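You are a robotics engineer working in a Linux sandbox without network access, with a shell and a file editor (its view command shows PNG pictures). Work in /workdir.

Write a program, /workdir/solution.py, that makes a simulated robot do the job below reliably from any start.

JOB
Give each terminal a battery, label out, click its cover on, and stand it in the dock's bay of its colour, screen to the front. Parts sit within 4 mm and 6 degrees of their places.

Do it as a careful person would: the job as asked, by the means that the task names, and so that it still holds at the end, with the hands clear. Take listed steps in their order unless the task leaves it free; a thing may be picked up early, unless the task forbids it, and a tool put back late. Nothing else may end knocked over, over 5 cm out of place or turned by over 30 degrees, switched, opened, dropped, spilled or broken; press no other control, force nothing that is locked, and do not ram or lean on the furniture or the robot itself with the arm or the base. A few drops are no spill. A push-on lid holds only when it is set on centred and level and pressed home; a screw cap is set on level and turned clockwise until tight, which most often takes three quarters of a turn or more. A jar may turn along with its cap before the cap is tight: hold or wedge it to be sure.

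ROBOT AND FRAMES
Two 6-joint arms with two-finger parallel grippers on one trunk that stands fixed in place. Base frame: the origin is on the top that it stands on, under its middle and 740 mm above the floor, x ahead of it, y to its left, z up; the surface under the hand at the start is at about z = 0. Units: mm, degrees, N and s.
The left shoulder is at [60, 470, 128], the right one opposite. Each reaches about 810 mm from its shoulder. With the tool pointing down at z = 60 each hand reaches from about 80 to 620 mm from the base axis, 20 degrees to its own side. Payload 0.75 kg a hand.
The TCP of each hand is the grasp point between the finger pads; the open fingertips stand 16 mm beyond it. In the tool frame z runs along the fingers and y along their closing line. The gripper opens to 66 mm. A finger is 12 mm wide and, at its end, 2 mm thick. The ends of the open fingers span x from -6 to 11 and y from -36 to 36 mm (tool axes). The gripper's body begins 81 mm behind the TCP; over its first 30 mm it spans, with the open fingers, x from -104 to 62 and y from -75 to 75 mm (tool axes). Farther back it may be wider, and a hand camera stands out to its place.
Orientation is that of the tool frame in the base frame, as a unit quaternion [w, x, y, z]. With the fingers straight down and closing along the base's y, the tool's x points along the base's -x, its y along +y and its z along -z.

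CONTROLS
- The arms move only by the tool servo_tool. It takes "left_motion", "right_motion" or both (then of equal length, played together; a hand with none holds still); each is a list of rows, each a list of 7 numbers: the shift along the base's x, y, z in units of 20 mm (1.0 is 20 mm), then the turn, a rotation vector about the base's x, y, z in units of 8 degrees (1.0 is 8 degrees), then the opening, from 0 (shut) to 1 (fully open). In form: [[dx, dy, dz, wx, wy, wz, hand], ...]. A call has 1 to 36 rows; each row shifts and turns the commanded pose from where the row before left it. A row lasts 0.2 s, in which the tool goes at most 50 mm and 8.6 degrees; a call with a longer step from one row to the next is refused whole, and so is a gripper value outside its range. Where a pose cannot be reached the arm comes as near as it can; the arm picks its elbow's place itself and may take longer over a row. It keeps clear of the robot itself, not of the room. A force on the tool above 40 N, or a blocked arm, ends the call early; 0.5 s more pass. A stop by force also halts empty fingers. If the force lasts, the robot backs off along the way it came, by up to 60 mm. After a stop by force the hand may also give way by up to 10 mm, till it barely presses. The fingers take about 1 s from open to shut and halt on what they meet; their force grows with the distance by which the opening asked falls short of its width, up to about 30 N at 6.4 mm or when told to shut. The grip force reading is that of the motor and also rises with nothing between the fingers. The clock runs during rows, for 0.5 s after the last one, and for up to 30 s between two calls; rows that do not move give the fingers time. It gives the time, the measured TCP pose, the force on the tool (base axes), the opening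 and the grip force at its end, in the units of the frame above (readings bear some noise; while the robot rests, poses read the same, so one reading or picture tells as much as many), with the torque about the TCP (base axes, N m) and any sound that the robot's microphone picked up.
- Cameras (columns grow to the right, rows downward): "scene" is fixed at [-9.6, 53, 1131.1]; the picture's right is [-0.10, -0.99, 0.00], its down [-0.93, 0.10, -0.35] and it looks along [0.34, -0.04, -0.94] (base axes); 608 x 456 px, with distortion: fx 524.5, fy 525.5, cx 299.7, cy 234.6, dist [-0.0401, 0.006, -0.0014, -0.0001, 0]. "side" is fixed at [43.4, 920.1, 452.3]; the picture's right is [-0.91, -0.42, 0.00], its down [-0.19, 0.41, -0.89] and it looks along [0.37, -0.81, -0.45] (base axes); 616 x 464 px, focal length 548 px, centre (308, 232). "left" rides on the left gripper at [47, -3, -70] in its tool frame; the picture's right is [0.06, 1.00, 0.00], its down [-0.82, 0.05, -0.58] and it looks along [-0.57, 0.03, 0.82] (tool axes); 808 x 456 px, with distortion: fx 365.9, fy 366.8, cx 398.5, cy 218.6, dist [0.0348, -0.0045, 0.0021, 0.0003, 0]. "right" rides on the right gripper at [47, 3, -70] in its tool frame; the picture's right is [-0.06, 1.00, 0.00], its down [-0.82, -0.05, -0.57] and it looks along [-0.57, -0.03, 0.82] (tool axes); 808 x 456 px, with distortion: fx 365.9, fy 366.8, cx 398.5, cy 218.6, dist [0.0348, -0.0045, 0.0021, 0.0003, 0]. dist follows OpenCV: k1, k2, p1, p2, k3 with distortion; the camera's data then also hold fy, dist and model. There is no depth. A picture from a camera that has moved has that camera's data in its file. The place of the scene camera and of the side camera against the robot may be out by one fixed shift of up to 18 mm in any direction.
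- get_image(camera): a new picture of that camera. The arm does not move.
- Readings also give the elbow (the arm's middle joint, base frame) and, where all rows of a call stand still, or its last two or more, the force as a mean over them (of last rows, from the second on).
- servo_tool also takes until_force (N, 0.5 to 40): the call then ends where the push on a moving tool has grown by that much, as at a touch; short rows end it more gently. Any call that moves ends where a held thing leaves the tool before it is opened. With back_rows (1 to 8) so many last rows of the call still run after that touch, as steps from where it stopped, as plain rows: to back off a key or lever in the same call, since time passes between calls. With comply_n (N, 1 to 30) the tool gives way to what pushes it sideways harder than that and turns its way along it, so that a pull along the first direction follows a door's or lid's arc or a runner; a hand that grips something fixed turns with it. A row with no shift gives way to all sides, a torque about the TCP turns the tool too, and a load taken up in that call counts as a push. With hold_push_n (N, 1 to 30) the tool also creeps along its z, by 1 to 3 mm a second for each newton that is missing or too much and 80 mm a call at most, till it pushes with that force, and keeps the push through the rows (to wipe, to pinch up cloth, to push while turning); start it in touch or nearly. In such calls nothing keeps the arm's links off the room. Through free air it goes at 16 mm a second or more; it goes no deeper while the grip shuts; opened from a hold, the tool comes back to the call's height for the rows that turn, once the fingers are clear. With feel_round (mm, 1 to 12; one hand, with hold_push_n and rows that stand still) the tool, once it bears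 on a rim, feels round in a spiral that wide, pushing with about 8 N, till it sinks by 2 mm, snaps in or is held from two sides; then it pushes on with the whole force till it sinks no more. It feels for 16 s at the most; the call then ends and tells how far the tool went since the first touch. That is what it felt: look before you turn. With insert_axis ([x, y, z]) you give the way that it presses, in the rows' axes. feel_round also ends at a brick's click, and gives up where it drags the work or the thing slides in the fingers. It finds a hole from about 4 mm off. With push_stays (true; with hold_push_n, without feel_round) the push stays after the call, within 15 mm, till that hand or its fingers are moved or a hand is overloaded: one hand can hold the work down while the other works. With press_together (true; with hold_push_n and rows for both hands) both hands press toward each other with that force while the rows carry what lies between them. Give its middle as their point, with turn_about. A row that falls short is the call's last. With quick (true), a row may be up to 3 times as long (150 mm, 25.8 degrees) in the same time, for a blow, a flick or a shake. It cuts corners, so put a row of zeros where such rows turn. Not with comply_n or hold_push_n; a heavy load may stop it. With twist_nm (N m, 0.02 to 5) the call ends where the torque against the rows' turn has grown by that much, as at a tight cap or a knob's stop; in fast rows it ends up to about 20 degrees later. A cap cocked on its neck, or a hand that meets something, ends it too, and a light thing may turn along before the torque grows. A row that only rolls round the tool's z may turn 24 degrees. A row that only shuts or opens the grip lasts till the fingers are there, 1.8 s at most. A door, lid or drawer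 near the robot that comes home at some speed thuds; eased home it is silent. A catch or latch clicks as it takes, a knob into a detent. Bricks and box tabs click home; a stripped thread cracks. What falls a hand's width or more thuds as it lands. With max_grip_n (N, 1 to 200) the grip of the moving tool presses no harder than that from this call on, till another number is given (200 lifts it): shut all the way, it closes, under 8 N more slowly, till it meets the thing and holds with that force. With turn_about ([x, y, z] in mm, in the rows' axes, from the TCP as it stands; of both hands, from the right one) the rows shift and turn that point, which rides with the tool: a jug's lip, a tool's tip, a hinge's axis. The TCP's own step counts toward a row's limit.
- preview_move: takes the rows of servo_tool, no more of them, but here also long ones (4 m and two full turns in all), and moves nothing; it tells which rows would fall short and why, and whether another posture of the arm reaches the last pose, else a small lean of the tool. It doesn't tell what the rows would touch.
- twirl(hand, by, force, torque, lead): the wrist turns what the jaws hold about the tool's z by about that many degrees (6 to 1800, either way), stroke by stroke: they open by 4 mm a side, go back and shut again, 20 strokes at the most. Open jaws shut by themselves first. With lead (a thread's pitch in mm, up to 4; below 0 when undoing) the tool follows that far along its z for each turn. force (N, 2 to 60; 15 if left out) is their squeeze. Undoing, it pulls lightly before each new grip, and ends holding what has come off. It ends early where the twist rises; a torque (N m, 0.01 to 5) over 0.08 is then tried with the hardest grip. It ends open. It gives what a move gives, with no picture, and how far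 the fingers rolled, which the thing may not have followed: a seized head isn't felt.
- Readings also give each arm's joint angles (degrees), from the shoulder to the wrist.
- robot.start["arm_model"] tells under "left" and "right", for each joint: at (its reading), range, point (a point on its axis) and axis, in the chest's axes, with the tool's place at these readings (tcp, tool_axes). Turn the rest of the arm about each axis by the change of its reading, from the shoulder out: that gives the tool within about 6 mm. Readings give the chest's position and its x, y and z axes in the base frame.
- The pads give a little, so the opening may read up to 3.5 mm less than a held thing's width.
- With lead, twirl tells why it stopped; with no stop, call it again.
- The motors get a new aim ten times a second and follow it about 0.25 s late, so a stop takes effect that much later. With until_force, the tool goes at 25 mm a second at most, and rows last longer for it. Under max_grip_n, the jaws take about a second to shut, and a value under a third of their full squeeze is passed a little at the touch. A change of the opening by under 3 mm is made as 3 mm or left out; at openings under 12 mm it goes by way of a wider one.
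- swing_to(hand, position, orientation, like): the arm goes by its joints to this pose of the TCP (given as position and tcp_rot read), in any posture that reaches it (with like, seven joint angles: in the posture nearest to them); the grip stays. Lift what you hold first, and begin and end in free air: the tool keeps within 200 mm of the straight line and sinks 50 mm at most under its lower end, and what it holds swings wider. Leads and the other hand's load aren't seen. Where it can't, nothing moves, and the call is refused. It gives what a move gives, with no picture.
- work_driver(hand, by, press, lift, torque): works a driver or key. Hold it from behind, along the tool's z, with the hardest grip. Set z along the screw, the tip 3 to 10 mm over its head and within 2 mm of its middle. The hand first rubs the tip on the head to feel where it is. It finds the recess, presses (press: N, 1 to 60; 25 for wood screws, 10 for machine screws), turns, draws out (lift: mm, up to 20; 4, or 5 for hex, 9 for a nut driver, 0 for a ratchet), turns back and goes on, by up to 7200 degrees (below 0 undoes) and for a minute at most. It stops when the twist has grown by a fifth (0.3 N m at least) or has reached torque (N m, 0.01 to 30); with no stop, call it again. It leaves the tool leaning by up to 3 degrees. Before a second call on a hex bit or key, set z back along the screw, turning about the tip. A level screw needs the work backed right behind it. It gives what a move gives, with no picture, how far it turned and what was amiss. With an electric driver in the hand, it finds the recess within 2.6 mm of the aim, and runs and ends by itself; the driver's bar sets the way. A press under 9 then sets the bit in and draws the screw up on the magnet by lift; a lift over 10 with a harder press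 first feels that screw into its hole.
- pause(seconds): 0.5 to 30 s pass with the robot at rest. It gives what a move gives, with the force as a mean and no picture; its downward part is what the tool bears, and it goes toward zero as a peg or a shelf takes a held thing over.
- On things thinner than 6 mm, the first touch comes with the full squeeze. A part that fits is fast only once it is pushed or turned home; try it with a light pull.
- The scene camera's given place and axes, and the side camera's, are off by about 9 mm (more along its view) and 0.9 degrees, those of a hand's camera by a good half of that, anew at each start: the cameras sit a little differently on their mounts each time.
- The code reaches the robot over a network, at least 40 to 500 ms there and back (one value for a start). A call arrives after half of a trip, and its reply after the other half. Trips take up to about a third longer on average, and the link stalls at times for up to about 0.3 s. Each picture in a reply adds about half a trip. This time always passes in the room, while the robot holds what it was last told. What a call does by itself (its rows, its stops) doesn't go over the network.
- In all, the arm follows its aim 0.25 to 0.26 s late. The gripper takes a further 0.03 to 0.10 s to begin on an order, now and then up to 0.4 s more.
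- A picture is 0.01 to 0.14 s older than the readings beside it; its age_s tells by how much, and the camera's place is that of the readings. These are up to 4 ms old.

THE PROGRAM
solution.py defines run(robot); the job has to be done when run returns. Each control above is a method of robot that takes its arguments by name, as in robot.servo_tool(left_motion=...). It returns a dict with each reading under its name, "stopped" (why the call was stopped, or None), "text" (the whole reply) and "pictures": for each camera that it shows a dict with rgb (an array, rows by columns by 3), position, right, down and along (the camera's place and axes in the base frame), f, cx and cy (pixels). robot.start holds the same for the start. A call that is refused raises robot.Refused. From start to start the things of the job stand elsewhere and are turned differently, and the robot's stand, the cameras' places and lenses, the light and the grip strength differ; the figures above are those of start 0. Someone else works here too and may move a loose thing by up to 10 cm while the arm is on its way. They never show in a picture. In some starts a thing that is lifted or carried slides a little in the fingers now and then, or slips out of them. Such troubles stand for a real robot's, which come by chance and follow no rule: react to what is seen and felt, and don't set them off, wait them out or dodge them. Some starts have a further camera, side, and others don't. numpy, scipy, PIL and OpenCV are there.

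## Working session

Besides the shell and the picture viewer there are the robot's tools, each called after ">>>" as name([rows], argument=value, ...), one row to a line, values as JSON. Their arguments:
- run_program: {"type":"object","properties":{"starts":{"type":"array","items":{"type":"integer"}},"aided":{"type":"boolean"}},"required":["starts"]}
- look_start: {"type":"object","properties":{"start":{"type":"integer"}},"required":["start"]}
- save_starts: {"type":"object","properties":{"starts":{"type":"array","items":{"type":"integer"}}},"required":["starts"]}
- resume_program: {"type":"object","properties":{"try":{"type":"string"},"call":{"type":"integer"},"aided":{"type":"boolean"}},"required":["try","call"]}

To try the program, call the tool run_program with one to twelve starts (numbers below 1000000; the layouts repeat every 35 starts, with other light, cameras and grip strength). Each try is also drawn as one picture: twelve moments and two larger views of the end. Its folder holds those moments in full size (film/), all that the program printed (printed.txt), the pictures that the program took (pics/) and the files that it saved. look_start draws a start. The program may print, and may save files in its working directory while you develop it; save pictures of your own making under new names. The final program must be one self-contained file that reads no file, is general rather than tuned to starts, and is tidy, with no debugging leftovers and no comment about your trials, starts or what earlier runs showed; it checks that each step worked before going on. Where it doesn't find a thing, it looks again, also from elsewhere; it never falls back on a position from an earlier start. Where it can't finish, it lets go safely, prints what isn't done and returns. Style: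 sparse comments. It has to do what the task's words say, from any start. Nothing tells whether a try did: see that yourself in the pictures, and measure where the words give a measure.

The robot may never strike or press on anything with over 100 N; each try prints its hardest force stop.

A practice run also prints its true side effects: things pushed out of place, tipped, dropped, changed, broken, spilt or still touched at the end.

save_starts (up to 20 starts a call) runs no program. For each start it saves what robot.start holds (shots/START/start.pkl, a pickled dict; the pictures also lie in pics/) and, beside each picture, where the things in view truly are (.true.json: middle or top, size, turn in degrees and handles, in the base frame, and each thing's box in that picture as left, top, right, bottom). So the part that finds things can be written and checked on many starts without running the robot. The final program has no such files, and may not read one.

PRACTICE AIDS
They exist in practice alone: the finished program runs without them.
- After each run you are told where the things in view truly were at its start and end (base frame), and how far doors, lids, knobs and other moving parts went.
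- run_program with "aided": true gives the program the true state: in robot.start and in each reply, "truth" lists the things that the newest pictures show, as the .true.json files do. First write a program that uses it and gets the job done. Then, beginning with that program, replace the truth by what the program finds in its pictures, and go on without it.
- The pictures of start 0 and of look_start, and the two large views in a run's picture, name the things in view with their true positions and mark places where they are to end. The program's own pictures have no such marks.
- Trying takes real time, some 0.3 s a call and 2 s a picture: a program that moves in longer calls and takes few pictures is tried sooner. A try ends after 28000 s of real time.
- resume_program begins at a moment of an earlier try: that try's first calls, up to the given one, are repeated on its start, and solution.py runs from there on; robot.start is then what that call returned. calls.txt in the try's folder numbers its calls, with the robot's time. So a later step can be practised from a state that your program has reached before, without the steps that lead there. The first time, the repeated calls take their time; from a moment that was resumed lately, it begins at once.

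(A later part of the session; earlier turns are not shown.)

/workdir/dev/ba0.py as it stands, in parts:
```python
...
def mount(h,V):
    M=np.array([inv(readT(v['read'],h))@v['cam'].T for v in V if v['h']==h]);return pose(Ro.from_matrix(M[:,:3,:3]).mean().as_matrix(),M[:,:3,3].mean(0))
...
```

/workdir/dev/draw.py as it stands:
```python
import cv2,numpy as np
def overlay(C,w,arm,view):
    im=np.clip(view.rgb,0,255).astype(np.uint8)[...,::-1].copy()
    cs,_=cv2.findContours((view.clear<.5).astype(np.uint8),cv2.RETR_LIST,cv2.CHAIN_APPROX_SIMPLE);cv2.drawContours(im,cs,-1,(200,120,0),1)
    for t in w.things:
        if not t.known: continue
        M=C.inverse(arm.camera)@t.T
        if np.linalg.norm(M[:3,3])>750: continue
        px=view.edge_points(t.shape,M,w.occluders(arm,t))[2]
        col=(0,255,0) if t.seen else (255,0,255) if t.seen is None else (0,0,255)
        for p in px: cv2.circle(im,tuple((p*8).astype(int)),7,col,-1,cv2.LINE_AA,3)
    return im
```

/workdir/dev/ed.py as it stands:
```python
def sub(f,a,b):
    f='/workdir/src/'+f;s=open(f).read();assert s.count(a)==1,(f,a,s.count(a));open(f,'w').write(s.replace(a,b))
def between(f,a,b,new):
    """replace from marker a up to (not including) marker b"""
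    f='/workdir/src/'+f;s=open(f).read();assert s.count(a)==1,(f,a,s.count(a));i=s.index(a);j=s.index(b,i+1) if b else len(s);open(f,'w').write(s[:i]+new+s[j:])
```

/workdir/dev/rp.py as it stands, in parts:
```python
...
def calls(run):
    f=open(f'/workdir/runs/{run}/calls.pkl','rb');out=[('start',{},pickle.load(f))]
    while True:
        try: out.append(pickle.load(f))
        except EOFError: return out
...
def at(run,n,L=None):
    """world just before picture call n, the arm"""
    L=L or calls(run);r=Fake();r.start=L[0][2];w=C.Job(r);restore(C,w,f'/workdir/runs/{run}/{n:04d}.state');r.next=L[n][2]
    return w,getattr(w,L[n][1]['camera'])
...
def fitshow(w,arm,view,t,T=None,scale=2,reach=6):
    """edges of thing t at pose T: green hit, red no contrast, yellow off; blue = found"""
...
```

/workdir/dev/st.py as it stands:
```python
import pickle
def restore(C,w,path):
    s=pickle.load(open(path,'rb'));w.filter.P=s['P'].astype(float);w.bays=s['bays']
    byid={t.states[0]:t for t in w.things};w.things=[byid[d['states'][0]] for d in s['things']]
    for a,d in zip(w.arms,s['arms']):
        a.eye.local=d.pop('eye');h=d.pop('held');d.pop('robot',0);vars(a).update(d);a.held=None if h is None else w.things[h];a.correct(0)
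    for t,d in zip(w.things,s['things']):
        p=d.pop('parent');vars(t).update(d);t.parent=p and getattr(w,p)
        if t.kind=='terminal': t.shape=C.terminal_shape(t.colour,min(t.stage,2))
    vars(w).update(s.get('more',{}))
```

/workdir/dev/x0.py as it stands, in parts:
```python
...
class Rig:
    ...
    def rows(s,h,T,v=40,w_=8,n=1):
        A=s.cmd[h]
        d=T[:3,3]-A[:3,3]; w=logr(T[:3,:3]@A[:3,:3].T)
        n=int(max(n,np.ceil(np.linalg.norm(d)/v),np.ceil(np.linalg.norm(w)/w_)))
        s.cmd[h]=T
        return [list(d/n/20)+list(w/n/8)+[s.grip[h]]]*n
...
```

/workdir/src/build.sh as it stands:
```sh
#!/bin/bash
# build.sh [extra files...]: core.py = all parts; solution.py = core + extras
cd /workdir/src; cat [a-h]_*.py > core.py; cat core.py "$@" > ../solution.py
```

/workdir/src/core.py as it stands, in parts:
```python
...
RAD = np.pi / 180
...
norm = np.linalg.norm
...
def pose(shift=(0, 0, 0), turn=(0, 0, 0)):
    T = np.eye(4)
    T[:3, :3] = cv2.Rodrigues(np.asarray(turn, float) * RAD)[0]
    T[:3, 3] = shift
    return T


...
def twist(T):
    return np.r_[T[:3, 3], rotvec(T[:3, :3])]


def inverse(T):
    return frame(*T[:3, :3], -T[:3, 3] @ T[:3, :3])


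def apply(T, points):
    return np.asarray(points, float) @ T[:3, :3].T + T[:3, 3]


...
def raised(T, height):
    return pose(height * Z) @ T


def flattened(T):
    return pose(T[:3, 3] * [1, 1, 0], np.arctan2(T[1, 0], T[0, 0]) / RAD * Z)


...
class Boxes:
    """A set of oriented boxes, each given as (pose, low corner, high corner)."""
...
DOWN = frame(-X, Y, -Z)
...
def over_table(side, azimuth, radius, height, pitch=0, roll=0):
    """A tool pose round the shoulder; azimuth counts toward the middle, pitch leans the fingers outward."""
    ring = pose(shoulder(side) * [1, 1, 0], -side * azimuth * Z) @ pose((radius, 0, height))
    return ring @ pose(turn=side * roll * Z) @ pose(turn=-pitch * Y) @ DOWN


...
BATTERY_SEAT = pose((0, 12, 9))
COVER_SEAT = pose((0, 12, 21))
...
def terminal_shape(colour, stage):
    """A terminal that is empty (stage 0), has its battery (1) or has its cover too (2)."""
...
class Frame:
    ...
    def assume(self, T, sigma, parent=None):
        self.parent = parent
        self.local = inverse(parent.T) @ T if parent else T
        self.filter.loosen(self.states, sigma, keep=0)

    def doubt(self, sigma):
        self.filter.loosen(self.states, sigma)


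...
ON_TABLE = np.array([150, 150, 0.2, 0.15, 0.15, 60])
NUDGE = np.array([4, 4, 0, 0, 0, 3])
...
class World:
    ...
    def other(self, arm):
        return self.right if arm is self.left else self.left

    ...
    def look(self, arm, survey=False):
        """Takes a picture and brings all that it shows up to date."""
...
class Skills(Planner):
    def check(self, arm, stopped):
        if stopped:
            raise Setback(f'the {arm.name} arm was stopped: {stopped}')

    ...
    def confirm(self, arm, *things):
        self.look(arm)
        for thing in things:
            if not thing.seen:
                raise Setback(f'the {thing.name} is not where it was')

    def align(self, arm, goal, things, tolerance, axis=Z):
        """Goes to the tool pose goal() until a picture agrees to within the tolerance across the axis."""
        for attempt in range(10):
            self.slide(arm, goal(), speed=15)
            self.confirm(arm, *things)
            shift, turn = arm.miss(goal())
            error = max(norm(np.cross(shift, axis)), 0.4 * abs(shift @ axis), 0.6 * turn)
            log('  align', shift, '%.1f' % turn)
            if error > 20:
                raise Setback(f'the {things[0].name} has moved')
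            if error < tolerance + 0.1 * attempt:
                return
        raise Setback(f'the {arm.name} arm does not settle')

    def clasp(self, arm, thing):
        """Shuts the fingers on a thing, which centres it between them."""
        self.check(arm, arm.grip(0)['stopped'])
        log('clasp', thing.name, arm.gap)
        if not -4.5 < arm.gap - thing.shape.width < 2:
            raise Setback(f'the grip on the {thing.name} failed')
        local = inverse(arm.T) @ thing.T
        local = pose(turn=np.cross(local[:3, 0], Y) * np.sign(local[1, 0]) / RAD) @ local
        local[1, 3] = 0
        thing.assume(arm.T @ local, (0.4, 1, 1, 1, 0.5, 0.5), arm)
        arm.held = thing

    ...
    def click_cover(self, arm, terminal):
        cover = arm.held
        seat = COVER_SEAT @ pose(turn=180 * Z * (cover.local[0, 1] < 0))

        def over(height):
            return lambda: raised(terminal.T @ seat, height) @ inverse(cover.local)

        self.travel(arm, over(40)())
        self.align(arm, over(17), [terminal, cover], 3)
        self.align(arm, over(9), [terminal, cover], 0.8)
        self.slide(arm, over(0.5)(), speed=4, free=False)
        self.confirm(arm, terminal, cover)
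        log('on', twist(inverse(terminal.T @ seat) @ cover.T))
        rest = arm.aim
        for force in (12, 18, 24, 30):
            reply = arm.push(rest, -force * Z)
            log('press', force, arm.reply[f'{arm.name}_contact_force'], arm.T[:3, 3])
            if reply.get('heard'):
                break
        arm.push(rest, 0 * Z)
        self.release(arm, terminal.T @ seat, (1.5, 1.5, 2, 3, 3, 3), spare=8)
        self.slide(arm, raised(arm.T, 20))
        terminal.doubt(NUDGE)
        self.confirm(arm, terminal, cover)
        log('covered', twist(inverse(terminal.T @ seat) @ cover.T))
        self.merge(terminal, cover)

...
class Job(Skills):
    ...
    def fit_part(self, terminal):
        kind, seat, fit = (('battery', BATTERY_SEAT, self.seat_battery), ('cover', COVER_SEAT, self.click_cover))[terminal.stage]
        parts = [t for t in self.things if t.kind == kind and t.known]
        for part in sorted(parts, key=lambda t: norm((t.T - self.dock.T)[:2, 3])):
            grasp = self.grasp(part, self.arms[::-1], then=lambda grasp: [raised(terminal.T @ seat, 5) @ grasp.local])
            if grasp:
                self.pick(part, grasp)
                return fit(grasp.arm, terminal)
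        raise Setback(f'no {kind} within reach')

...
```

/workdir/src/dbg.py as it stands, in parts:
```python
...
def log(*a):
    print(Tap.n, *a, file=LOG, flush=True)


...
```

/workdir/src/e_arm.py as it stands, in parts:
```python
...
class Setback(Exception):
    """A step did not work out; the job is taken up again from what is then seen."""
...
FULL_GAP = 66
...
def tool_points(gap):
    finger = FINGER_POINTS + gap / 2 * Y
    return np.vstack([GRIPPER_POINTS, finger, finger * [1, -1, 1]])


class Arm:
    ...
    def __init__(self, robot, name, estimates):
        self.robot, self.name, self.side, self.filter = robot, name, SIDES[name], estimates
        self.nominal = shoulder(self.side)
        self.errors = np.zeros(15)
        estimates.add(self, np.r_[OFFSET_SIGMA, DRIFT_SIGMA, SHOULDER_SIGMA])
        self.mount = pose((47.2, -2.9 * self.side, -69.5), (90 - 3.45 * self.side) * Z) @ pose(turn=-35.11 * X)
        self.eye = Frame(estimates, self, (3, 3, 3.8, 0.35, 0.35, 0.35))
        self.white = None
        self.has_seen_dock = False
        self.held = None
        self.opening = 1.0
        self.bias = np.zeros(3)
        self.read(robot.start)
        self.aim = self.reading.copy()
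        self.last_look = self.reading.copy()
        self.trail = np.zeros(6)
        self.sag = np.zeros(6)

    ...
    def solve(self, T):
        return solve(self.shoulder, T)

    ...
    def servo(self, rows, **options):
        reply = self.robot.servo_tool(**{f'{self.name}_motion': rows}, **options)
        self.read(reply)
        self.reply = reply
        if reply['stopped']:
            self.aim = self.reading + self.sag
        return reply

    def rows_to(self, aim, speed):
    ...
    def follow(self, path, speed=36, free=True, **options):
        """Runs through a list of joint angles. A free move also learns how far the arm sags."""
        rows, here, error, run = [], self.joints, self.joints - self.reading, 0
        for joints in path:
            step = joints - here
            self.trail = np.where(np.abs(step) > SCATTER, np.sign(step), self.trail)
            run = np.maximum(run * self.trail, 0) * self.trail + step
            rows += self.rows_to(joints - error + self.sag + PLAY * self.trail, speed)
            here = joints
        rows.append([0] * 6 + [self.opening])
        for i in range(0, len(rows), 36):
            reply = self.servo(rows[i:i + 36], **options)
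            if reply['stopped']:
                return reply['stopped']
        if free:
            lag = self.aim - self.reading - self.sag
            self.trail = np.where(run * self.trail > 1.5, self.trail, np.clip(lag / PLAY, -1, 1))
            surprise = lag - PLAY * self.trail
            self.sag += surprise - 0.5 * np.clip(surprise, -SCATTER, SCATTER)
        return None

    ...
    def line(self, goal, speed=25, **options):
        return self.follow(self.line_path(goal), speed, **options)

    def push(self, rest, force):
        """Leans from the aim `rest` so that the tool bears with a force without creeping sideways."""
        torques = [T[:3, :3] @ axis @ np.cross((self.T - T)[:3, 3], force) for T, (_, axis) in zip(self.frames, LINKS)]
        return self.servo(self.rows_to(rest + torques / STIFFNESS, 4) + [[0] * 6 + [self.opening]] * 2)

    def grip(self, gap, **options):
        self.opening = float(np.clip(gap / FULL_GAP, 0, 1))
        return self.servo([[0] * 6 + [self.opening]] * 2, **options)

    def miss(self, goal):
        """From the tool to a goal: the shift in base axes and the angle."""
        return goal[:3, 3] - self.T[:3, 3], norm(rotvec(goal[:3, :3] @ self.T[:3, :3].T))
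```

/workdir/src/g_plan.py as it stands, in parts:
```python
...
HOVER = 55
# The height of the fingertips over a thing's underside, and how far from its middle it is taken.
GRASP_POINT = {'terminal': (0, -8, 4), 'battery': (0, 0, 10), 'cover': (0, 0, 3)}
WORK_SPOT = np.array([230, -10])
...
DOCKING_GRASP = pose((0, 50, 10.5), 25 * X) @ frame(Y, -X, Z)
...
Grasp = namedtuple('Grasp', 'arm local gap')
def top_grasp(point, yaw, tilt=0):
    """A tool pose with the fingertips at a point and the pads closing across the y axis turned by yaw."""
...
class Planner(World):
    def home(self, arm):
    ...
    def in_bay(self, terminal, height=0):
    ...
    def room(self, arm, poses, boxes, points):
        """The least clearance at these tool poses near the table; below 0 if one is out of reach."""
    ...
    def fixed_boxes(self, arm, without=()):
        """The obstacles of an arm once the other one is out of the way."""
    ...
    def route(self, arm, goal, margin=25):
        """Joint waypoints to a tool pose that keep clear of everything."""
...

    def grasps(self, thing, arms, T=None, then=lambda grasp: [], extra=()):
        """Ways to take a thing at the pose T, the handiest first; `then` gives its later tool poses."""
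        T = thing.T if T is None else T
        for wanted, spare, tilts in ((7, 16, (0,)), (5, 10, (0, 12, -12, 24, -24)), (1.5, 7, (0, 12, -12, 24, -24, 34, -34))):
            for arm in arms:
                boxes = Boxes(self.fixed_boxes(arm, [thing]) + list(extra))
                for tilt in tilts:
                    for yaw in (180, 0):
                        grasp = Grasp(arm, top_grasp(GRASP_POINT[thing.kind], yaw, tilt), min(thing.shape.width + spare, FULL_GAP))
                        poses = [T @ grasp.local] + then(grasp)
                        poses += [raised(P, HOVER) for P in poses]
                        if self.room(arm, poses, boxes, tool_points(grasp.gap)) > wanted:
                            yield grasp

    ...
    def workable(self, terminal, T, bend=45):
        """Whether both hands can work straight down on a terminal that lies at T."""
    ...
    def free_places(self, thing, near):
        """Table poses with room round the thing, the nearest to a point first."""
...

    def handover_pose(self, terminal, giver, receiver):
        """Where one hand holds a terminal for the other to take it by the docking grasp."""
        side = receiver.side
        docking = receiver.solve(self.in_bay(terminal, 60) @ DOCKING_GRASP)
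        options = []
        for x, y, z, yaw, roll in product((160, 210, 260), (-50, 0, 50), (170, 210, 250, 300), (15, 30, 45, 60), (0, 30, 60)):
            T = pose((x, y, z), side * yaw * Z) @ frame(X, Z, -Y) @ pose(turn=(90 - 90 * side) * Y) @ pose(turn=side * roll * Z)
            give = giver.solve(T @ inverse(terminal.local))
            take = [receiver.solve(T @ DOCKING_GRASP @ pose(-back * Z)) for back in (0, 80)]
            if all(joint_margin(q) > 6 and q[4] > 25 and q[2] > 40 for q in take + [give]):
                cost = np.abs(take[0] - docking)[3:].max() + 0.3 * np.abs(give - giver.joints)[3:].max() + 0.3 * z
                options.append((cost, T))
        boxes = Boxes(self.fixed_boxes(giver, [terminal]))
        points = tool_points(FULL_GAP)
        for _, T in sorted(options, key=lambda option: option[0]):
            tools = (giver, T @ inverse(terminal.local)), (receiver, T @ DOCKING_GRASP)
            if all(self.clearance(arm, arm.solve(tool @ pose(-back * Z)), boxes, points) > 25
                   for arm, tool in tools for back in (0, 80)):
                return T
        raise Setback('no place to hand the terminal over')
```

```bash
cd /workdir; grep -v "^ \|^$" runs/017_start1/log.txt | cut -c1-170 | tail -18; grep -v "^ \|^$" runs/017_start0/log.txt | cut -c1-170 | tail -8;  ./py - <<'E'
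from rp import *
L=calls('017_start1')
for n in range(37,42): print(n,L[n][0],{k:v for k,v in L[n][2].items() if k in('time_s','left_position','left_finger_gap','left_grip_force')},len(L[n][1].get('left_motion',[])))
w,arm=at('017_start0',90);v=w.look(arm);cv2.imwrite('tmp/a.png',fitshow(w,arm,v,w.terminals[2],scale=1))
E
python3 tmp/mont.py tmp/m.png 2 0.9 tmp/a.png runs/017_start1/0040.jpg
```

```text
24 look r +.....+++.++_ 0.3s
26 look l +++.+......._ 0.2s
28 look r +......+...++ 0.2s
28 pick battery left [361.6  85.5  -0.   -0.    0.   83. ] [ -0.   -3.   26.  127.3 127.3   0. ]
31 look l ++...+...+... 0.1s
33 look l +....+....... 0.1s
33   align [ 2.6 -4.5  4.5] 0.9
35 look l +....+....... 0.1s
35   align [ 1.8 -3.6  4.3] 0.7
37 look l +....+....... 0.1s
37   align [-1.1 -0.3  0.4] 0.4
39 look l +....+....... 0.1s
39   align [0.  0.6 1.2] 0.2
40 clasp battery 35.0
41 REPLY stopped in row 4 (left hand): the held thing left the tool; the commanded pose is now the measured one {}
41 SETBACK the left arm was stopped: stopped in row 4 (left hand): the held thing left the tool; the commanded pose is now the measured one
41 Traceback (most recent call last):
<run_path>.Setback: the left arm was stopped: stopped in row 4 (left hand): the held thing left the tool; the commanded pose is now the measured one
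84   align [-0.6 -0.9 -1.4] 0.1
85 clasp cover 45.2
87 look r ........+... 0.1s
87 held [ 1.5  0.   1.9  0.   0.2 -0. ]
90 look r ........+... 0.1s
90 SETBACK the green terminal is not where it was
90 Traceback (most recent call last):
<run_path>.Setback: the green terminal is not where it was
37 get_image {} 0
38 servo_tool {'time_s': 68.6, 'left_position': [360.6, 92.4, 25.4], 'left_finger_gap': 43.0, 'left_grip_force': 0.2} 3
39 get_image {} 0
40 servo_tool {'time_s': 70.5, 'left_position': [360.6, 92.9, 24.8], 'left_finger_gap': 35.0, 'left_grip_force': 27.2} 2
41 servo_tool {'time_s': 72.7, 'left_position': [361.0, 91.7, 58.9], 'left_finger_gap': 0.0, 'left_grip_force': 21.9} 4Traceback (most recent call last):
  File "<stdin>", line 4, in <module>
  File "/workdir/dev/rp.py", line 30, in fitshow
    i,pts,px,nm,al=view.edge_points(t.shape,M,w.occluders(arm,t));off,con=view.find_edges(t.shape.feature[i],px,nm,al,reach)
                                                                          ~~~~~~~~~~~~~~~^^^^^^^^^^^^^^^^^^^^^^^^^^^^^^^^^^^
  File "/workdir/src/core.py", line 395, in find_edges
    rgb = np.mean([self.sample(self.rgb, line + k * spread[:, None]) for k in (-0.4, -0.2, 0, 0.2, 0.4)], 0)
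                   ~~~~~~~~~~~^^^^^^^^^^^^^^^^^^^^^^^^^^^^^^^^^^^^^^
  File "/workdir/src/core.py", line 355, in sample
    return cv2.remap(image, pixels.astype(np.float32), None, cv2.INTER_LINEAR)
           ~~~~~~~~~^^^^^^^^^^^^^^^^^^^^^^^^^^^^^^^^^^^^^^^^^^^^^^^^^^^^^^^^^^
cv2.error: OpenCV(4.12.0) /io/opencv/modules/imgproc/src/imgwarp.cpp:1703: error: (-215:Assertion failed) !_map1.empty() in function 'remap'

[ WARN:0@0.021] global loadsave.cpp:275 findDecoder imread_('runs/017_start1/0040.jpg'): can't open/read file: check file path/integrity
Traceback (most recent call last):
  File "/workdir/tmp/mont.py", line 13, in <module>
    mont(sys.argv[4:],sys.argv[1],int(sys.argv[2]),float(sys.argv[3]))
    ~~~~^^^^^^^^^^^^^^^^^^^^^^^^^^^^^^^^^^^^^^^^^^^^^^^^^^^^^^^^^^^^^^
  File "/workdir/tmp/mont.py", line 4, in mont
    h,w=max(i.shape[0] for i in ims),max(i.shape[1] for i in ims)
        ~~~^^^^^^^^^^^^^^^^^^^^^^^^^
  File "/workdir/tmp/mont.py", line 4, in <genexpr>
    h,w=max(i.shape[0] for i in ims),max(i.shape[1] for i in ims)
            ^^^^^^^
AttributeError: 'NoneType' object has no attribute 'shape'
```

View /workdir/tmp/m.png

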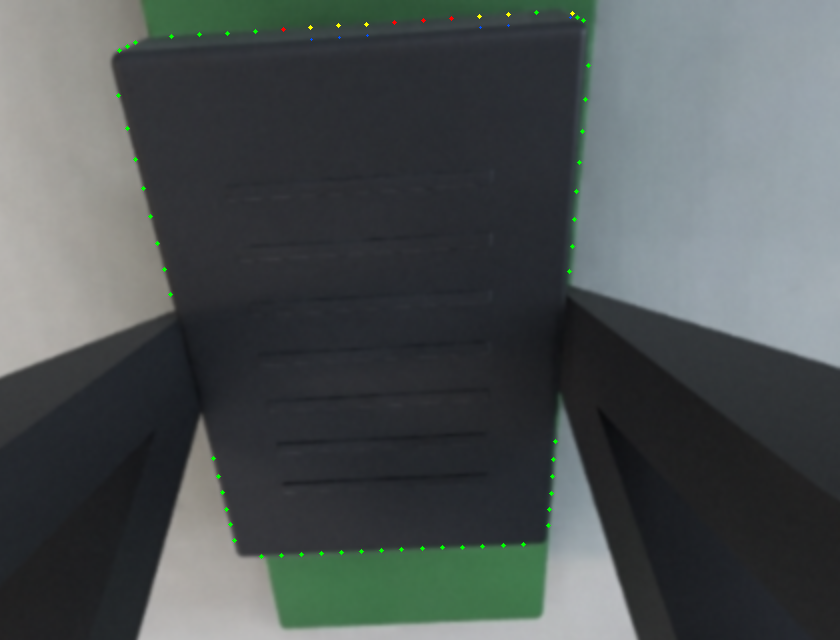

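```bash
cd /workdir; git init -q 2>/dev/null; printf 'runs\nshots\npics\ntmp\nstart0\n__pycache__\n' > .gitignore; git add -A >/dev/null 2>&1; git -c user.name=a -c user.email=a@b commit -qm wip; cat > src/h_job.py <<'E'
# ---------------------------------------------------------------- skills

class Skills(Planner):
    def check(self, arm, stopped):
        if stopped:
            raise Setback(f'the {arm.name} arm was stopped')

    def travel(self, arm, goal):
        self.check(arm, arm.follow(self.route(arm, goal)))

    def slide(self, arm, goal, **options):
        self.check(arm, arm.line(goal, **options))

    def park(self, arm):
        if norm(arm.miss(self.home(arm))[0]) > 30:
            self.travel(arm, self.home(arm))

    def confirm(self, arm, *things):
        self.look(arm)
        for thing in things:
            if not thing.seen:
                thing.known = bool(thing.parent) or thing is self.dock
                raise Setback(f'the {thing.name} is not where it was')

    def align(self, arm, goal, things, across, along, axis=Z):
        """Goes to the tool pose goal() until a picture agrees, across and along an axis."""
        for attempt in range(10):
            shift, turn = arm.miss(goal())
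            if norm(np.cross(shift, axis)) > 20 or turn > 15:
                raise Setback(f'the {things[0].name} has moved')
            self.slide(arm, goal(), speed=15)
            self.confirm(arm, *things)
            shift, turn = arm.miss(goal())
            log('  align', shift, '%.1f' % turn)
            if max(norm(np.cross(shift, axis)) / across, abs(shift @ axis) / along, turn / 1.2) < 1 + 0.1 * attempt:
                return
        raise Setback(f'the {arm.name} arm does not settle')

    def clasp(self, arm, thing):
        """Shuts the fingers on a thing, which centres it between them."""
        self.check(arm, arm.grip(0))
        log('clasp', thing.name, arm.gap)
        if not -4.5 < arm.gap - thing.shape.width < 2:
            raise Setback(f'the grip on the {thing.name} failed')
        local = inverse(arm.T) @ thing.T
        local[:3, :3] = pose(turn=np.cross(local[:3, 0], Y) * np.sign(local[1, 0]) / RAD)[:3, :3] @ local[:3, :3]
        local[1, 3] = 0
        thing.assume(arm.T @ local, (0.4, 1, 1, 1, 0.5, 0.5), arm)
        arm.held = thing

    def release(self, arm, T, sigma):
        thing, arm.held = arm.held, None
        thing.assume(T, sigma)
        self.check(arm, arm.grip(thing.shape.width + 9))

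    def pick(self, thing, grasp):
        arm = grasp.arm
        log('pick', thing.name, arm.name, twist(thing.T), twist(grasp.local))
        self.park(self.other(arm))
        arm.opening = grasp.gap / FULL_GAP
        self.travel(arm, raised(thing.T @ grasp.local, HOVER))
        self.confirm(arm, thing)
        clear = thing.shape.high[2] - GRASP_POINT[thing.kind][2] + 6
        self.align(arm, lambda: raised(thing.T @ grasp.local, clear), [thing], 2.5, 4)
        self.align(arm, lambda: thing.T @ grasp.local, [thing], 1.8, 1.3)
        self.clasp(arm, thing)
        self.slide(arm, raised(arm.T, 35))
        self.confirm(arm, thing)
        log('held', twist(thing.local @ grasp.local))

    def put_down(self, arm, T):
        thing = arm.held
        log('put', thing.name, twist(T))
        self.park(self.other(arm))
        self.travel(arm, raised(T, 30) @ inverse(thing.local))
        self.look(arm)
        self.slide(arm, raised(T, 6) @ inverse(thing.local), speed=12)
        self.look(arm)
        self.slide(arm, raised(T, -0.5) @ inverse(thing.local), speed=4, free=False)
        self.release(arm, flattened(thing.T), (3, 3, 0.3, 0.2, 0.2, 3))
        self.slide(arm, raised(arm.T, HOVER))
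        self.confirm(arm, thing)

    def lower_onto(self, arm, terminal, seat, clear, depth):
        """Sets the held part down over its seat, as far as `depth`, trying again if it catches."""
        part = arm.held

        def over(height):
            return raised(terminal.T @ seat, height) @ inverse(part.local)

        self.travel(arm, over(clear + 30))
        self.slide(arm, over(clear + 9), speed=15)
        self.look(arm)
        for _ in range(4):
            self.align(arm, lambda: over(clear), [terminal, part], 0.8, 2)
            self.slide(arm, over(depth), speed=4, free=False)
            terminal.doubt(0.3 * NUDGE)
            self.confirm(arm, terminal, part)
            offset = twist(inverse(terminal.T @ seat) @ part.T)
            log('  lowered', offset, arm.reply[f'{arm.name}_contact_force'])
            if offset[2] < depth + 3 and norm(offset[:2]) < 2.2:
                return
            self.slide(arm, raised(arm.T, clear + 4 - offset[2]), speed=8)
        raise Setback(f'the {part.name} does not go on the {terminal.name}')

    def leave_on(self, arm, terminal, seat):
        """Lets go of the held part, sees that it sits in its place and makes it part of the terminal."""
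        part = arm.held
        self.release(arm, terminal.T @ seat, (2, 2, 2, 3, 3, 3))
        self.slide(arm, raised(arm.T, 20))
        terminal.doubt(NUDGE)
        self.confirm(arm, terminal, part)
        offset = twist(inverse(terminal.T @ seat) @ part.T)
        log('seated', part.name, offset)
        if norm(offset[:3]) > 3 or norm(offset[3:]) > 4.5:
            raise Setback(f'the {part.name} does not sit in its place')
        self.things.remove(part)
        terminal.stage += 1
        terminal.shape = terminal_shape(terminal.colour, terminal.stage)
        self.slide(arm, raised(arm.T, 20))

    def seat_battery(self, arm, terminal):
        tips = apply(inverse(arm.held.local), (3, 0, 16))[2]
        self.lower_onto(arm, terminal, BATTERY_SEAT, 15, np.clip(15.5 - tips, 2, 7))
        self.leave_on(arm, terminal, BATTERY_SEAT)

    def click_cover(self, arm, terminal):
        seat = COVER_SEAT @ pose(turn=180 * Z * (arm.held.local[0, 1] < 0))
        self.lower_onto(arm, terminal, seat, 9, 0.5)
        rest = arm.aim
        for force in (14, 20, 26, 32):
            self.check(arm, arm.push(rest, -force * Z))
            log('press', force, arm.reply[f'{arm.name}_contact_force'], arm.T[:3, 3])
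            if arm.reply.get('heard'):
                break
        else:
            raise Setback('the cover did not click')
        self.check(arm, arm.push(rest, 0 * Z))
        self.leave_on(arm, terminal, seat)

    def hand_over(self, giver, receiver):
        terminal = giver.held
        T = self.handover_pose(terminal, giver, receiver)
        log('handover', twist(T))
        self.travel(giver, T @ inverse(terminal.local))
        self.confirm(giver, terminal)
        receiver.opening = 1.0

        def behind(distance):
            return terminal.T @ DOCKING_GRASP @ pose(-distance * Z)

        self.travel(receiver, behind(80))
        self.confirm(receiver, terminal)
        axis = receiver.T[:3, 2]
        self.align(receiver, lambda: behind(40), [terminal], 2.5, 4, axis)
        self.align(receiver, lambda: behind(0), [terminal], 1.8, 2, axis)
        self.clasp(receiver, terminal)
        giver.held = None
        self.check(giver, giver.grip(FULL_GAP))
        self.slide(giver, giver.T @ pose(-70 * Z))
        self.confirm(receiver, terminal)
        log('held', twist(terminal.local @ DOCKING_GRASP))

    def stand_in_bay(self, arm):
        terminal = arm.held

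        def over(height):
            return self.in_bay(terminal, height) @ inverse(terminal.local)

        def offset():
            return twist(inverse(self.in_bay(terminal)) @ terminal.T)

        self.park(self.other(arm))
        self.travel(arm, over(62))
        self.confirm(arm, self.dock, terminal)
        self.align(arm, lambda: over(47), [self.dock, terminal], 4, 5)
        for _ in range(4):
            self.align(arm, lambda: over(36), [self.dock, terminal], 1.2, 3)
            for height in (20, -1):
                self.slide(arm, over(height), speed=5, free=False)
                self.confirm(arm, self.dock, terminal)
                log('bay', height, offset(), arm.reply[f'{arm.name}_contact_force'])
                if offset()[1] > height + 5:
                    break
            else:
                break
            self.slide(arm, raised(arm.T, 40 - offset()[1]), speed=8)
        else:
            raise Setback(f'the {terminal.name} does not go into its bay')
        self.release(arm, self.in_bay(terminal), (1, 2, 1, 1.5, 1.5, 1.5))
        self.slide(arm, arm.T @ pose(-70 * Z))
        self.confirm(arm, self.dock, terminal)
        log('docked', offset())
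        terminal.stage = 3


# ---------------------------------------------------------------- the job

# Views of the table, as arguments of over_table.
DOCK_VIEWS = ((48, 310, 290, -8, 0), (62, 300, 290, -5, -30), (35, 300, 310, -5, 35), (50, 260, 330, 10, 0))
TABLE_VIEWS = ((45, 220, 280, -20, 0), (60, 280, 280, -20, -45), (60, 280, 280, -20, -90), (30, 280, 280, -20, 0),
               (15, 340, 280, -20, 45), (75, 220, 280, 0, -45), (0, 220, 280, 15, 90))
PATIENCE = 6


class Job(Skills):
    def lost(self):
        return [thing for thing in self.things if not thing.known]

    def view_from(self, arm, T):
        self.travel(arm, T)
        self.look(arm, survey=True)

    def survey(self):
        for arm in self.arms:
            self.park(arm)
        for arm in self.arms:
            for view in DOCK_VIEWS:
                self.view_from(arm, over_table(arm.side, *view))
                if arm.has_seen_dock:
                    break
            self.park(arm)
        for i, view in enumerate(TABLE_VIEWS):
            if i < 4 or self.lost():
                for arm in self.arms:
                    self.view_from(arm, over_table(arm.side, *view))

    def find_lost(self):
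        """Looks where each lost thing was last, and then over the whole table."""
        for thing in self.lost():
            for arm, T in self.viewpoints(thing.T[:3, 3] * [1, 1, 0]):
                if not thing.known:
                    self.park(self.other(arm))
                    self.view_from(arm, T)
        if self.lost():
            self.survey()

    def relocate(self, thing, near, suits):
        for T in self.free_places(thing, near):
            if suits(T):
                grasp = self.grasp(thing, self.arms, then=lambda grasp: [T @ grasp.local])
                if grasp:
                    self.pick(thing, grasp)
                    return self.put_down(grasp.arm, T)
        raise Setback(f'no place for the {thing.name}')

    def fit_part(self, terminal):
        kind, seat, fit = (('battery', BATTERY_SEAT, self.seat_battery), ('cover', COVER_SEAT, self.click_cover))[terminal.stage]
        parts = [t for t in self.things if t.kind == kind and t.known]
        for part in sorted(parts, key=lambda t: norm((t.T - self.dock.T)[:2, 3])):
            grasp = self.grasp(part, self.arms[::-1], then=lambda grasp: [raised(terminal.T @ seat, 5) @ grasp.local])
            if grasp:
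                self.pick(part, grasp)
                return fit(grasp.arm, terminal)
        raise Setback(f'no {kind} within reach')

    def deliver(self, terminal):
        receiver = self.left if self.bays[terminal.colour] > 0 else self.right
        giver = self.other(receiver)
        self.pick(terminal, Grasp(giver, top_grasp(GRASP_POINT['terminal'], 180), FULL_GAP))
        self.hand_over(giver, receiver)
        self.stand_in_bay(receiver)

    def advance(self, terminal):
        if not terminal.known:
            raise Setback(f'the {terminal.name} is not to be seen')
        if not self.workable(terminal, terminal.T):
            self.relocate(terminal, WORK_SPOT, lambda T: self.workable(terminal, T))
        elif terminal.stage < 2:
            self.fit_part(terminal)
        else:
            self.deliver(terminal)

    def recover(self):
        """Frees the hands, finds what has gone astray and puts down what is still held."""
        for arm in self.arms:
            if arm.held and arm.gap < arm.held.shape.width - 4.5:
                arm.held.assume(flattened(arm.held.T), ON_TABLE)
                arm.held.known, arm.held = False, None
            if not arm.held:
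                arm.grip(FULL_GAP if arm.gap < 5 else arm.gap + 8)
            if arm.T[2, 3] < 80:
                arm.line(raised(arm.T, 85 - arm.T[2, 3]))
        self.find_lost()
        for arm in self.arms:
            if arm.held:
                points = tool_points(FULL_GAP)
                boxes = Boxes(self.fixed_boxes(arm, [arm.held]))
                for T in self.free_places(arm.held, arm.T[:2, 3]):
                    tool = T @ inverse(arm.held.local)
                    if self.room(arm, [tool, raised(tool, HOVER)], boxes, points) > 7:
                        self.put_down(arm, T)
                        break
                else:
                    raise Setback(f'no place to put the {arm.held.name} down')

    def work(self):
        self.survey()
        setbacks = dict.fromkeys(self.terminals, 0)
        while waiting := [t for t in self.terminals if t.stage < 3 and setbacks[t] < PATIENCE]:
            terminal = min(waiting, key=lambda t: (-t.stage, norm(t.T[:2, 3] - WORK_SPOT)))
            try:
                self.advance(terminal)
            except Setback as setback:
                print(setback)
                setbacks[terminal] += 1
                self.recover()
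        for arm in self.arms:
            self.park(arm)
        print([t.stage for t in self.terminals])


def run(robot):
    Job(robot).work()
E
./py - <<'E'
from ed import *
sub('e_arm.py',"""            self.aim = self.reading + self.sag
        return reply
""","""            self.aim = self.reading.copy()
        return reply['stopped']
""")
sub('e_arm.py',"""            reply = self.servo(rows[i:i + 36], **options)
            if reply['stopped']:
                return reply['stopped']
""","""            if stopped := self.servo(rows[i:i + 36], **options):
                return stopped
""")
sub('g_plan.py',"'cover': (0, 0, 3)","'cover': (0, 0, 4)")
sub('g_plan.py',"    def grasps(self",'''    def viewpoints(self, point):
        """Tool poses that show a point of the table from above, the nearer arm first."""
        views = []
        for arm in sorted(self.arms, key=lambda arm: norm(point - arm.shoulder)):
            boxes = Boxes(self.fixed_boxes(arm, [arm.held]))
            x, y, _ = point - arm.shoulder
            for roll in (0, 70):
                for distance, pitch in product((300, 380), (0, 15, -15, 30)):
                    T = pose(point, (np.arctan2(y, x) / RAD + arm.side * roll) * Z) @ pose(turn=-pitch * Y) @ DOWN
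                    T = T @ pose(distance * np.array([0.33, 0, -0.94]) - arm.mount[:3, 3])
                    if arm.solve(T)[2] > 40 and self.room(arm, [T], boxes, tool_points(FULL_GAP)) > 30:
                        views.append((arm, T))
                        break
        return views

    def grasps(self''')
E
src/build.sh dbg.py
```

```text
bash: git: command not found
```

>>> run_program(starts=[0,1,7])

```text
start 0: the program ran to its end; ended at 128 s after 98 calls; force stops 0; side effects: none; picture: runs/018_start0/film.png
truly, at the start (base frame, mm): red terminal middle [371.0, 238.0, 11.0], turned 103.0 degrees; battery pack middle [509.0, -364.0, 9.0], turned -123.0 degrees; yellow terminal middle [257.0, 470.0, 11.0], turned -127.0 degrees; battery pack middle [411.0, -68.0, 9.0], turned -12.0 degrees; green terminal middle [309.0, 86.0, 11.0], turned 90.0 degrees; battery pack middle [235.0, -196.0, 9.0], turned 98.0 degrees; blue terminal middle [368.0, 333.0, 11.0], turned 88.0 degrees; battery pack middle [237.0, -296.0, 9.0], turned -116.0 degrees; battery cover middle [308.0, -65.0, 6.0], turned -15.0 degrees; battery cover middle [384.0, -209.0, 6.0], turned -73.0 degrees; battery cover middle [390.0, -364.0, 6.0], turned 37.0 degrees; battery cover middle [359.0, -505.0, 6.0], turned 178.0 degrees; terminal leaflet middle [614.0, 317.0, 133.0], turned -84.0 degrees
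truly, at the end (base frame, mm): red terminal middle [371.0, 238.0, 11.0], turned 103.0 degrees; battery pack middle [509.0, -364.0, 9.0], turned -123.0 degrees; yellow terminal middle [257.0, 470.0, 11.0], turned -127.0 degrees; battery pack middle [213.0, -13.0, 18.0], turned 121.0 degrees; green terminal middle [224.0, -6.0, 11.0], turned 121.0 degrees; battery pack middle [235.0, -196.0, 9.0], turned 98.0 degrees; blue terminal middle [368.0, 333.0, 11.0], turned 88.0 degrees; battery pack middle [237.0, -296.0, 9.0], turned -116.0 degrees; battery cover middle [300.0, -174.0, 6.0], turned -81.0 degrees; battery cover middle [384.0, -209.0, 6.0], turned -73.0 degrees; battery cover middle [390.0, -364.0, 6.0], turned 37.0 degrees; battery cover middle [359.0, -505.0, 6.0], turned 178.0 degrees; terminal leaflet middle [614.0, 317.0, 133.0], turned -84.0 degrees
the green terminal is not where it was
<run_path>.Setback: the right arm was stopped
calls 98 wall 167 cpu 14

start 1: the program ran to its end; ended at 517 s after 345 calls; force stops 0; side effects: none; picture: runs/018_start1/film.png
truly, at the start (base frame, mm): red terminal middle [338.0, 243.0, 11.0], turned 93.0 degrees; battery pack middle [356.0, 86.0, 9.0], turned 83.0 degrees; yellow terminal middle [349.0, 487.0, 11.0], turned -79.0 degrees; battery pack middle [247.0, -460.0, 9.0], turned -42.0 degrees; green terminal middle [238.0, 51.0, 11.0], turned 90.0 degrees; battery pack middle [230.0, -363.0, 9.0], turned 78.0 degrees; blue terminal middle [369.0, 333.0, 11.0], turned 86.0 degrees; battery pack middle [124.0, -106.0, 9.0], turned 80.0 degrees; battery cover middle [334.0, -74.0, 6.0], turned 180.0 degrees; battery cover middle [321.0, -162.0, 6.0], turned -116.0 degrees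; battery cover middle [351.0, -292.0, 6.0], turned -122.0 degrees; battery cover middle [497.0, -478.0, 6.0], turned 31.0 degrees; terminal leaflet middle [639.0, 316.0, 133.0], turned -90.0 degrees
truly, at the end (base frame, mm): red terminal middle [228.0, -29.0, 11.0], turned 90.0 degrees; battery pack middle [226.0, 50.0, 18.0], turned 91.0 degrees; yellow terminal middle [349.0, 487.0, 11.0], turned -79.0 degrees; battery pack middle [247.0, -460.0, 9.0], turned -42.0 degrees; green terminal middle [239.0, 51.0, 11.0], turned 91.0 degrees; battery pack middle [230.0, -363.0, 9.0], turned 78.0 degrees; blue terminal middle [369.0, 333.0, 11.0], turned 86.0 degrees; battery pack middle [215.0, -29.0, 18.0], turned 90.0 degrees; battery cover middle [265.0, -288.0, 6.0], turned 180.0 degrees; battery cover middle [183.0, -290.0, 6.0], turned -90.0 degrees; battery cover middle [299.0, -329.0, 12.0], turned -58.0 degrees; battery cover middle [497.0, -478.0, 6.0], turned 31.0 degrees; terminal leaflet middle [639.0, 316.0, 133.0], turned -90.0 degrees
the left arm was stopped
the green terminal is not where it was
the green terminal is not where it was
the green terminal is not where it was
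the green terminal is not where it was
the green terminal is not where it was
the red terminal is not where it was
the red terminal is not where it was
the red terminal is not where it was
<run_path>.Setback: the right arm was stopped
calls 345 wall 847 cpu 31

start 7: the program ran to its end; ended at 731 s after 454 calls; force stops 0; side effects: none; picture: runs/018_start7/film.png
truly, at the start (base frame, mm): red terminal middle [358.0, 285.0, 11.0], turned 95.0 degrees; battery pack middle [492.0, -340.0, 9.0], turned 161.0 degrees; yellow terminal middle [346.0, 534.0, 11.0], turned 145.0 degrees; battery pack middle [155.0, -218.0, 9.0], turned 28.0 degrees; green terminal middle [247.0, 151.0, 11.0], turned 115.0 degrees; battery pack middle [359.0, 36.0, 9.0], turned -44.0 degrees; blue terminal middle [398.0, 383.0, 11.0], turned 102.0 degrees; battery pack middle [295.0, -375.0, 9.0], turned 170.0 degrees; battery cover middle [321.0, -55.0, 6.0], turned 100.0 degrees; battery cover middle [497.0, -238.0, 6.0], turned -97.0 degrees; battery cover middle [389.0, -243.0, 6.0], turned 90.0 degrees; battery cover middle [373.0, -377.0, 6.0], turned -96.0 degrees; terminal leaflet middle [629.0, 408.0, 133.0], turned -90.0 degrees
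truly, at the end (base frame, mm): red terminal middle [166.0, 47.0, 11.0], turned 120.0 degrees; battery pack middle [156.0, 40.0, 18.0], turned 119.0 degrees; yellow terminal middle [346.0, 534.0, 11.0], turned 145.0 degrees; battery pack middle [155.0, -218.0, 9.0], turned 28.0 degrees; green terminal middle [227.0, -12.0, 11.0], turned 120.0 degrees; battery pack middle [216.0, -19.0, 18.0], turned 120.0 degrees; blue terminal middle [398.0, 383.0, 11.0], turned 102.0 degrees; battery pack middle [295.0, -375.0, 9.0], turned 170.0 degrees; battery cover middle [219.0, -332.0, 6.0], turned 90.0 degrees; battery cover middle [302.0, -275.0, 6.0], turned -121.0 degrees; battery cover middle [402.0, -294.0, 6.0], turned 89.0 degrees; battery cover middle [373.0, -377.0, 6.0], turned -96.0 degrees; terminal leaflet middle [629.0, 408.0, 133.0], turned -90.0 degrees
the green terminal is not where it was
the cover is not where it was
the green terminal is not where it was
the cover is not where it was
the green terminal is not where it was
the green terminal is not where it was
the red terminal is not where it was
the red terminal is not where it was
the red terminal is not where it was
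the red terminal is not where it was
the red terminal is not where it was
the red terminal is not where it was
no place for the blue terminal
no place for the blue terminal
no place for the blue terminal
no place for the blue terminal
no place for the blue terminal
no place for the blue terminal
no place for the yellow terminal
no place for the yellow terminal
no place for the yellow terminal
no place for the yellow terminal
no place for the yellow terminal
no place for the yellow terminal
[1, 0, 1, 0]
calls 454 wall 1271 cpu 167
```

```bash
cd /workdir; for s in 0 1 7; do echo == $s; grep -v "look\|^ \|^$\|align" runs/018_start$s/log.txt | cut -c1-130 | head -40; done
```

```text
== 0
28 pick green terminal left [319.1  81.8  -0.   -0.    0.   89.5] [ -0.  -11.   20.  127.3 127.3   0. ]
38 clasp green terminal 55.4
40 held [ 1.3 -0.   0.4 -0.2 -0.1 -0. ]
40 put green terminal [230. -10.   0.   0.   0. 120.]
48 pick battery right [419.2 -73.    0.    0.    0.  -12.7] [ -0.   -3.   26.  127.3 127.3   0. ]
58 clasp battery 35.1
60 held [ 0.4  0.  -1.  -0.1  0.6  0.1]
73   lowered [-0.2 -0.3  8.2 -0.4 -0.2  0.1] [-0.4, 1.9, 2.7]
76 seated battery [-0.4  1.1  0.7  1.2  0.1 -0. ]
77 pick cover right [316.3 -68.2  -0.1  -0.1   0.  164.1] [ -0.   -3.   20.  127.3 127.3   0. ]
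84 clasp cover 45.2
86 held [-0.7 -0.   0.2 -0.1 -0.   0.4]
91 SETBACK the green terminal is not where it was
98 REPLY stopped in row 9 (right hand): the held thing left the tool; the commanded pose is now the measured one {'heard': 'thud'}
98 SETBACK the right arm was stopped
98 Traceback (most recent call last):
<run_path>.Setback: the green terminal is not where it was
During handling of the above exception, another exception occurred:
Traceback (most recent call last):
<run_path>.Setback: the right arm was stopped
== 1
28 pick battery left [361.8  85.6  -0.   -0.    0.   83. ] [ -0.   -3.   26.  127.3 127.3   0. ]
38 clasp battery 35.0
39 REPLY stopped in row 4 (left hand): the held thing left the tool; the commanded pose is now the measured one {}
39 SETBACK the left arm was stopped
44 pick battery left [360.1  86.3   0.   -0.    0.   82.5] [ -0.   -3.   26.  127.3 127.3   0. ]
51 clasp battery 35.0
53 held [ 0.5  0.  -1.4 -0.   0.6 -0.3]
68   lowered [ 0.5  0.   7.1 -0.2  0.2 -0.1] [1.5, -0.5, 2.1]
71 seated battery [ 0.6  0.2  0.5  1.4 -0.2 -0.1]
72 pick cover right [340.6 -74.8  -0.1  -0.    0.   -0.2] [ -0.   -3.   20.  127.3 127.3   0. ]
80 clasp cover 45.1
82 held [ 1.   0.  -0.7  0.1  0.2 -0. ]
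87 SETBACK the green terminal is not where it was
92 put cover [ 270. -290.    0.    0.    0.    0.]
101 pick cover right [ 326.2 -163.2   -0.1    0.1    0.1   64.1] [ -0.   -3.   20.  127.3 127.3   0. ]
108 clasp cover 45.1
110 held [ 0.4  0.  -0.6 -0.   0.3  0.1]
115 SETBACK the green terminal is not where it was
120 put cover [ 190. -290.    0.    0.    0.   90.]
129 pick cover right [ 356.1 -292.6   -0.1    0.2    0.1   57.7] [ -0.   -3.   20.  127.3 127.3   0. ]
136 clasp cover 45.1
138 held [-0.   0.1 -0.4  0.2  0.1  0.2]
143 SETBACK the green terminal is not where it was
148 put cover [ 350. -330.    0.    0.    0.   90.]
157 pick cover right [ 349.5 -330.2   -0.     0.     0.    90.1] [ -0.   -3.   20.  127.3 127.3   0. ]
164 clasp cover 45.1
166 held [-0.9  0.  -1.3  0.1  0.1  0. ]
171 SETBACK the green terminal is not where it was
176 put cover [ 350. -330.    0.    0.    0.   90.]
185 pick cover right [ 349.9 -329.5   -0.     0.     0.    89.8] [ -0.   -3.   20.  127.3 127.3   0. ]
192 clasp cover 45.1
194 held [-0.7  0.  -0.6  0.1  0.2  0.4]
199 SETBACK the green terminal is not where it was
204 put cover [ 350. -330.    0.    0.    0.   90.]
213 pick red terminal left [344.1 242.1  -0.   -0.   -0.   93.3] [ -0.  -11.   20.  127.3 127.3   0. ]
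225 clasp red terminal 55.4
227 held [ 0.1  0.  -0.2  0.  -0.1 -0.1]
227 put red terminal [230. -30.   0.   0.   0.  90.]
235 pick battery right [ 129.4 -106.5    0.     0.     0.    80. ] [ -0.   -3.   26.  127.3 127.3   0. ]
243 clasp battery 35.0
== 7
24 pick green terminal left [251.2 155.9   0.1   0.1   0.  115.9] [ -0.  -11.   20.  127.3 127.3   0. ]
34 clasp green terminal 55.5
36 held [-0.3  0.  -1.4  0.   0.2 -0.1]
36 put green terminal [230. -10.   0.   0.   0. 120.]
44 pick battery right [364.2  40.9  -0.    0.    0.  -43.8] [  -0.    -6.3   26.1 -121.  -121.   -12.7]
54 clasp battery 35.0
56 held [ 1.   0.1 -0.2  0.   0.3 -0. ]
63   lowered [-0.5  0.   4.3 -0.1 -0.1 -0. ] [2.1, 1.4, 2.5]
66 seated battery [-0.4  0.4 -0.1  0.6  0.2 -0. ]
67 pick cover right [327.2 -50.6   0.    0.1  -0.  100. ] [ -0.   -3.   20.  127.3 127.3   0. ]
74 clasp cover 45.1
76 held [-1.9  0.  -1.9  0.1  0.1 -0.2]
81 SETBACK the green terminal is not where it was
90 put cover [ 230. -330.    0.    0.    0.   90.]
99 pick cover right [ 514.8 -222.2    0.     0.     0.    90. ] [ -0.   -3.   20.  127.3 127.3   0. ]
101 SETBACK the cover is not where it was
106 pick cover right [ 506.1 -231.6   -0.     0.     0.    83.4] [ -0.   -3.   20.  127.3 127.3   0. ]
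113 clasp cover 45.1
115 held [-1.5  0.  -0.   0.1  0.2  0.1]
120 SETBACK the green terminal is not where it was
129 put cover [ 310. -270.    0.    0.    0.   60.]
138 pick cover right [ 407.5 -229.8    0.     0.     0.    90. ] [ -0.   -3.   20.  127.3 127.3   0. ]
140 SETBACK the cover is not where it was
145 pick cover right [ 397.7 -238.    -0.     0.     0.    90.4] [ -0.   -3.   20.  127.3 127.3   0. ]
152 clasp cover 45.1
154 held [ 0.3 -0.  -1.5 -0.1 -0.   0.1]
159 SETBACK the green terminal is not where it was
168 put cover [ 410. -290.    0.    0.    0.   90.]
177 pick cover right [ 406.7 -290.9    0.     0.     0.    90.3] [ -0.   -3.   20.  127.3 127.3   0. ]
186 clasp cover 45.1
188 held [ 0.2 -0.  -1.1 -0.2  0.   0.3]
193 SETBACK the green terminal is not where it was
202 put cover [ 410. -290.    0.    0.    0.   90.]
211 pick red terminal left [361.4 289.3   0.    0.1   0.1  95.8] [ -0.  -11.   20.  127.3 127.3   0. ]
221 clasp red terminal 55.5
223 held [-0.6  0.1 -1.   0.1 -0.1 -0.2]
223 put red terminal [170.  50.   0.   0.   0. 120.]
231 pick battery right [ 501.7 -334.5   -0.1   -0.    -0.   161.1] [ -0.   -3.   26.  127.3 127.3   0. ]
239 clasp battery 35.0
241 held [ 1.2  0.  -1.4 -0.   0.7  0.2]
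```

```bash
cd /workdir; python3 tmp/mont.py tmp/m.png 2 0.8 runs/018_start0/0089.jpg runs/018_start0/0091.jpg runs/018_start7/0101.jpg runs/018_start7/0140.jpg; grep -n "look" runs/018_start7/log.txt | head -12 | cut -d: -f2; tail -30 runs/018_start1/log.txt | grep -v "^  " | head -12
```

```text
4 look l ++_+++___+.._ 1.5s
7 look r +._...+__+..+ 0.6s
10 look l ++++++.__+... 0.5s
12 look r +......__+..+ 0.2s
14 look l ++.+...__+... 0.2s
16 look r +..+...+_+... 0.5s
18 look l ++.+.+.._+... 0.2s
20 look r +....+.+_+... 0.1s
22 look l +++++..._.... 0.2s
24 look r +.....+++...+ 0.3s
27 look l ++.++........ 0.1s
29 look l .+.+......... 0.1s
<run_path>.Setback: the red terminal is not where it was

During handling of the above exception, another exception occurred:

Traceback (most recent call last):
<run_path>.Setback: the right arm was stopped
```

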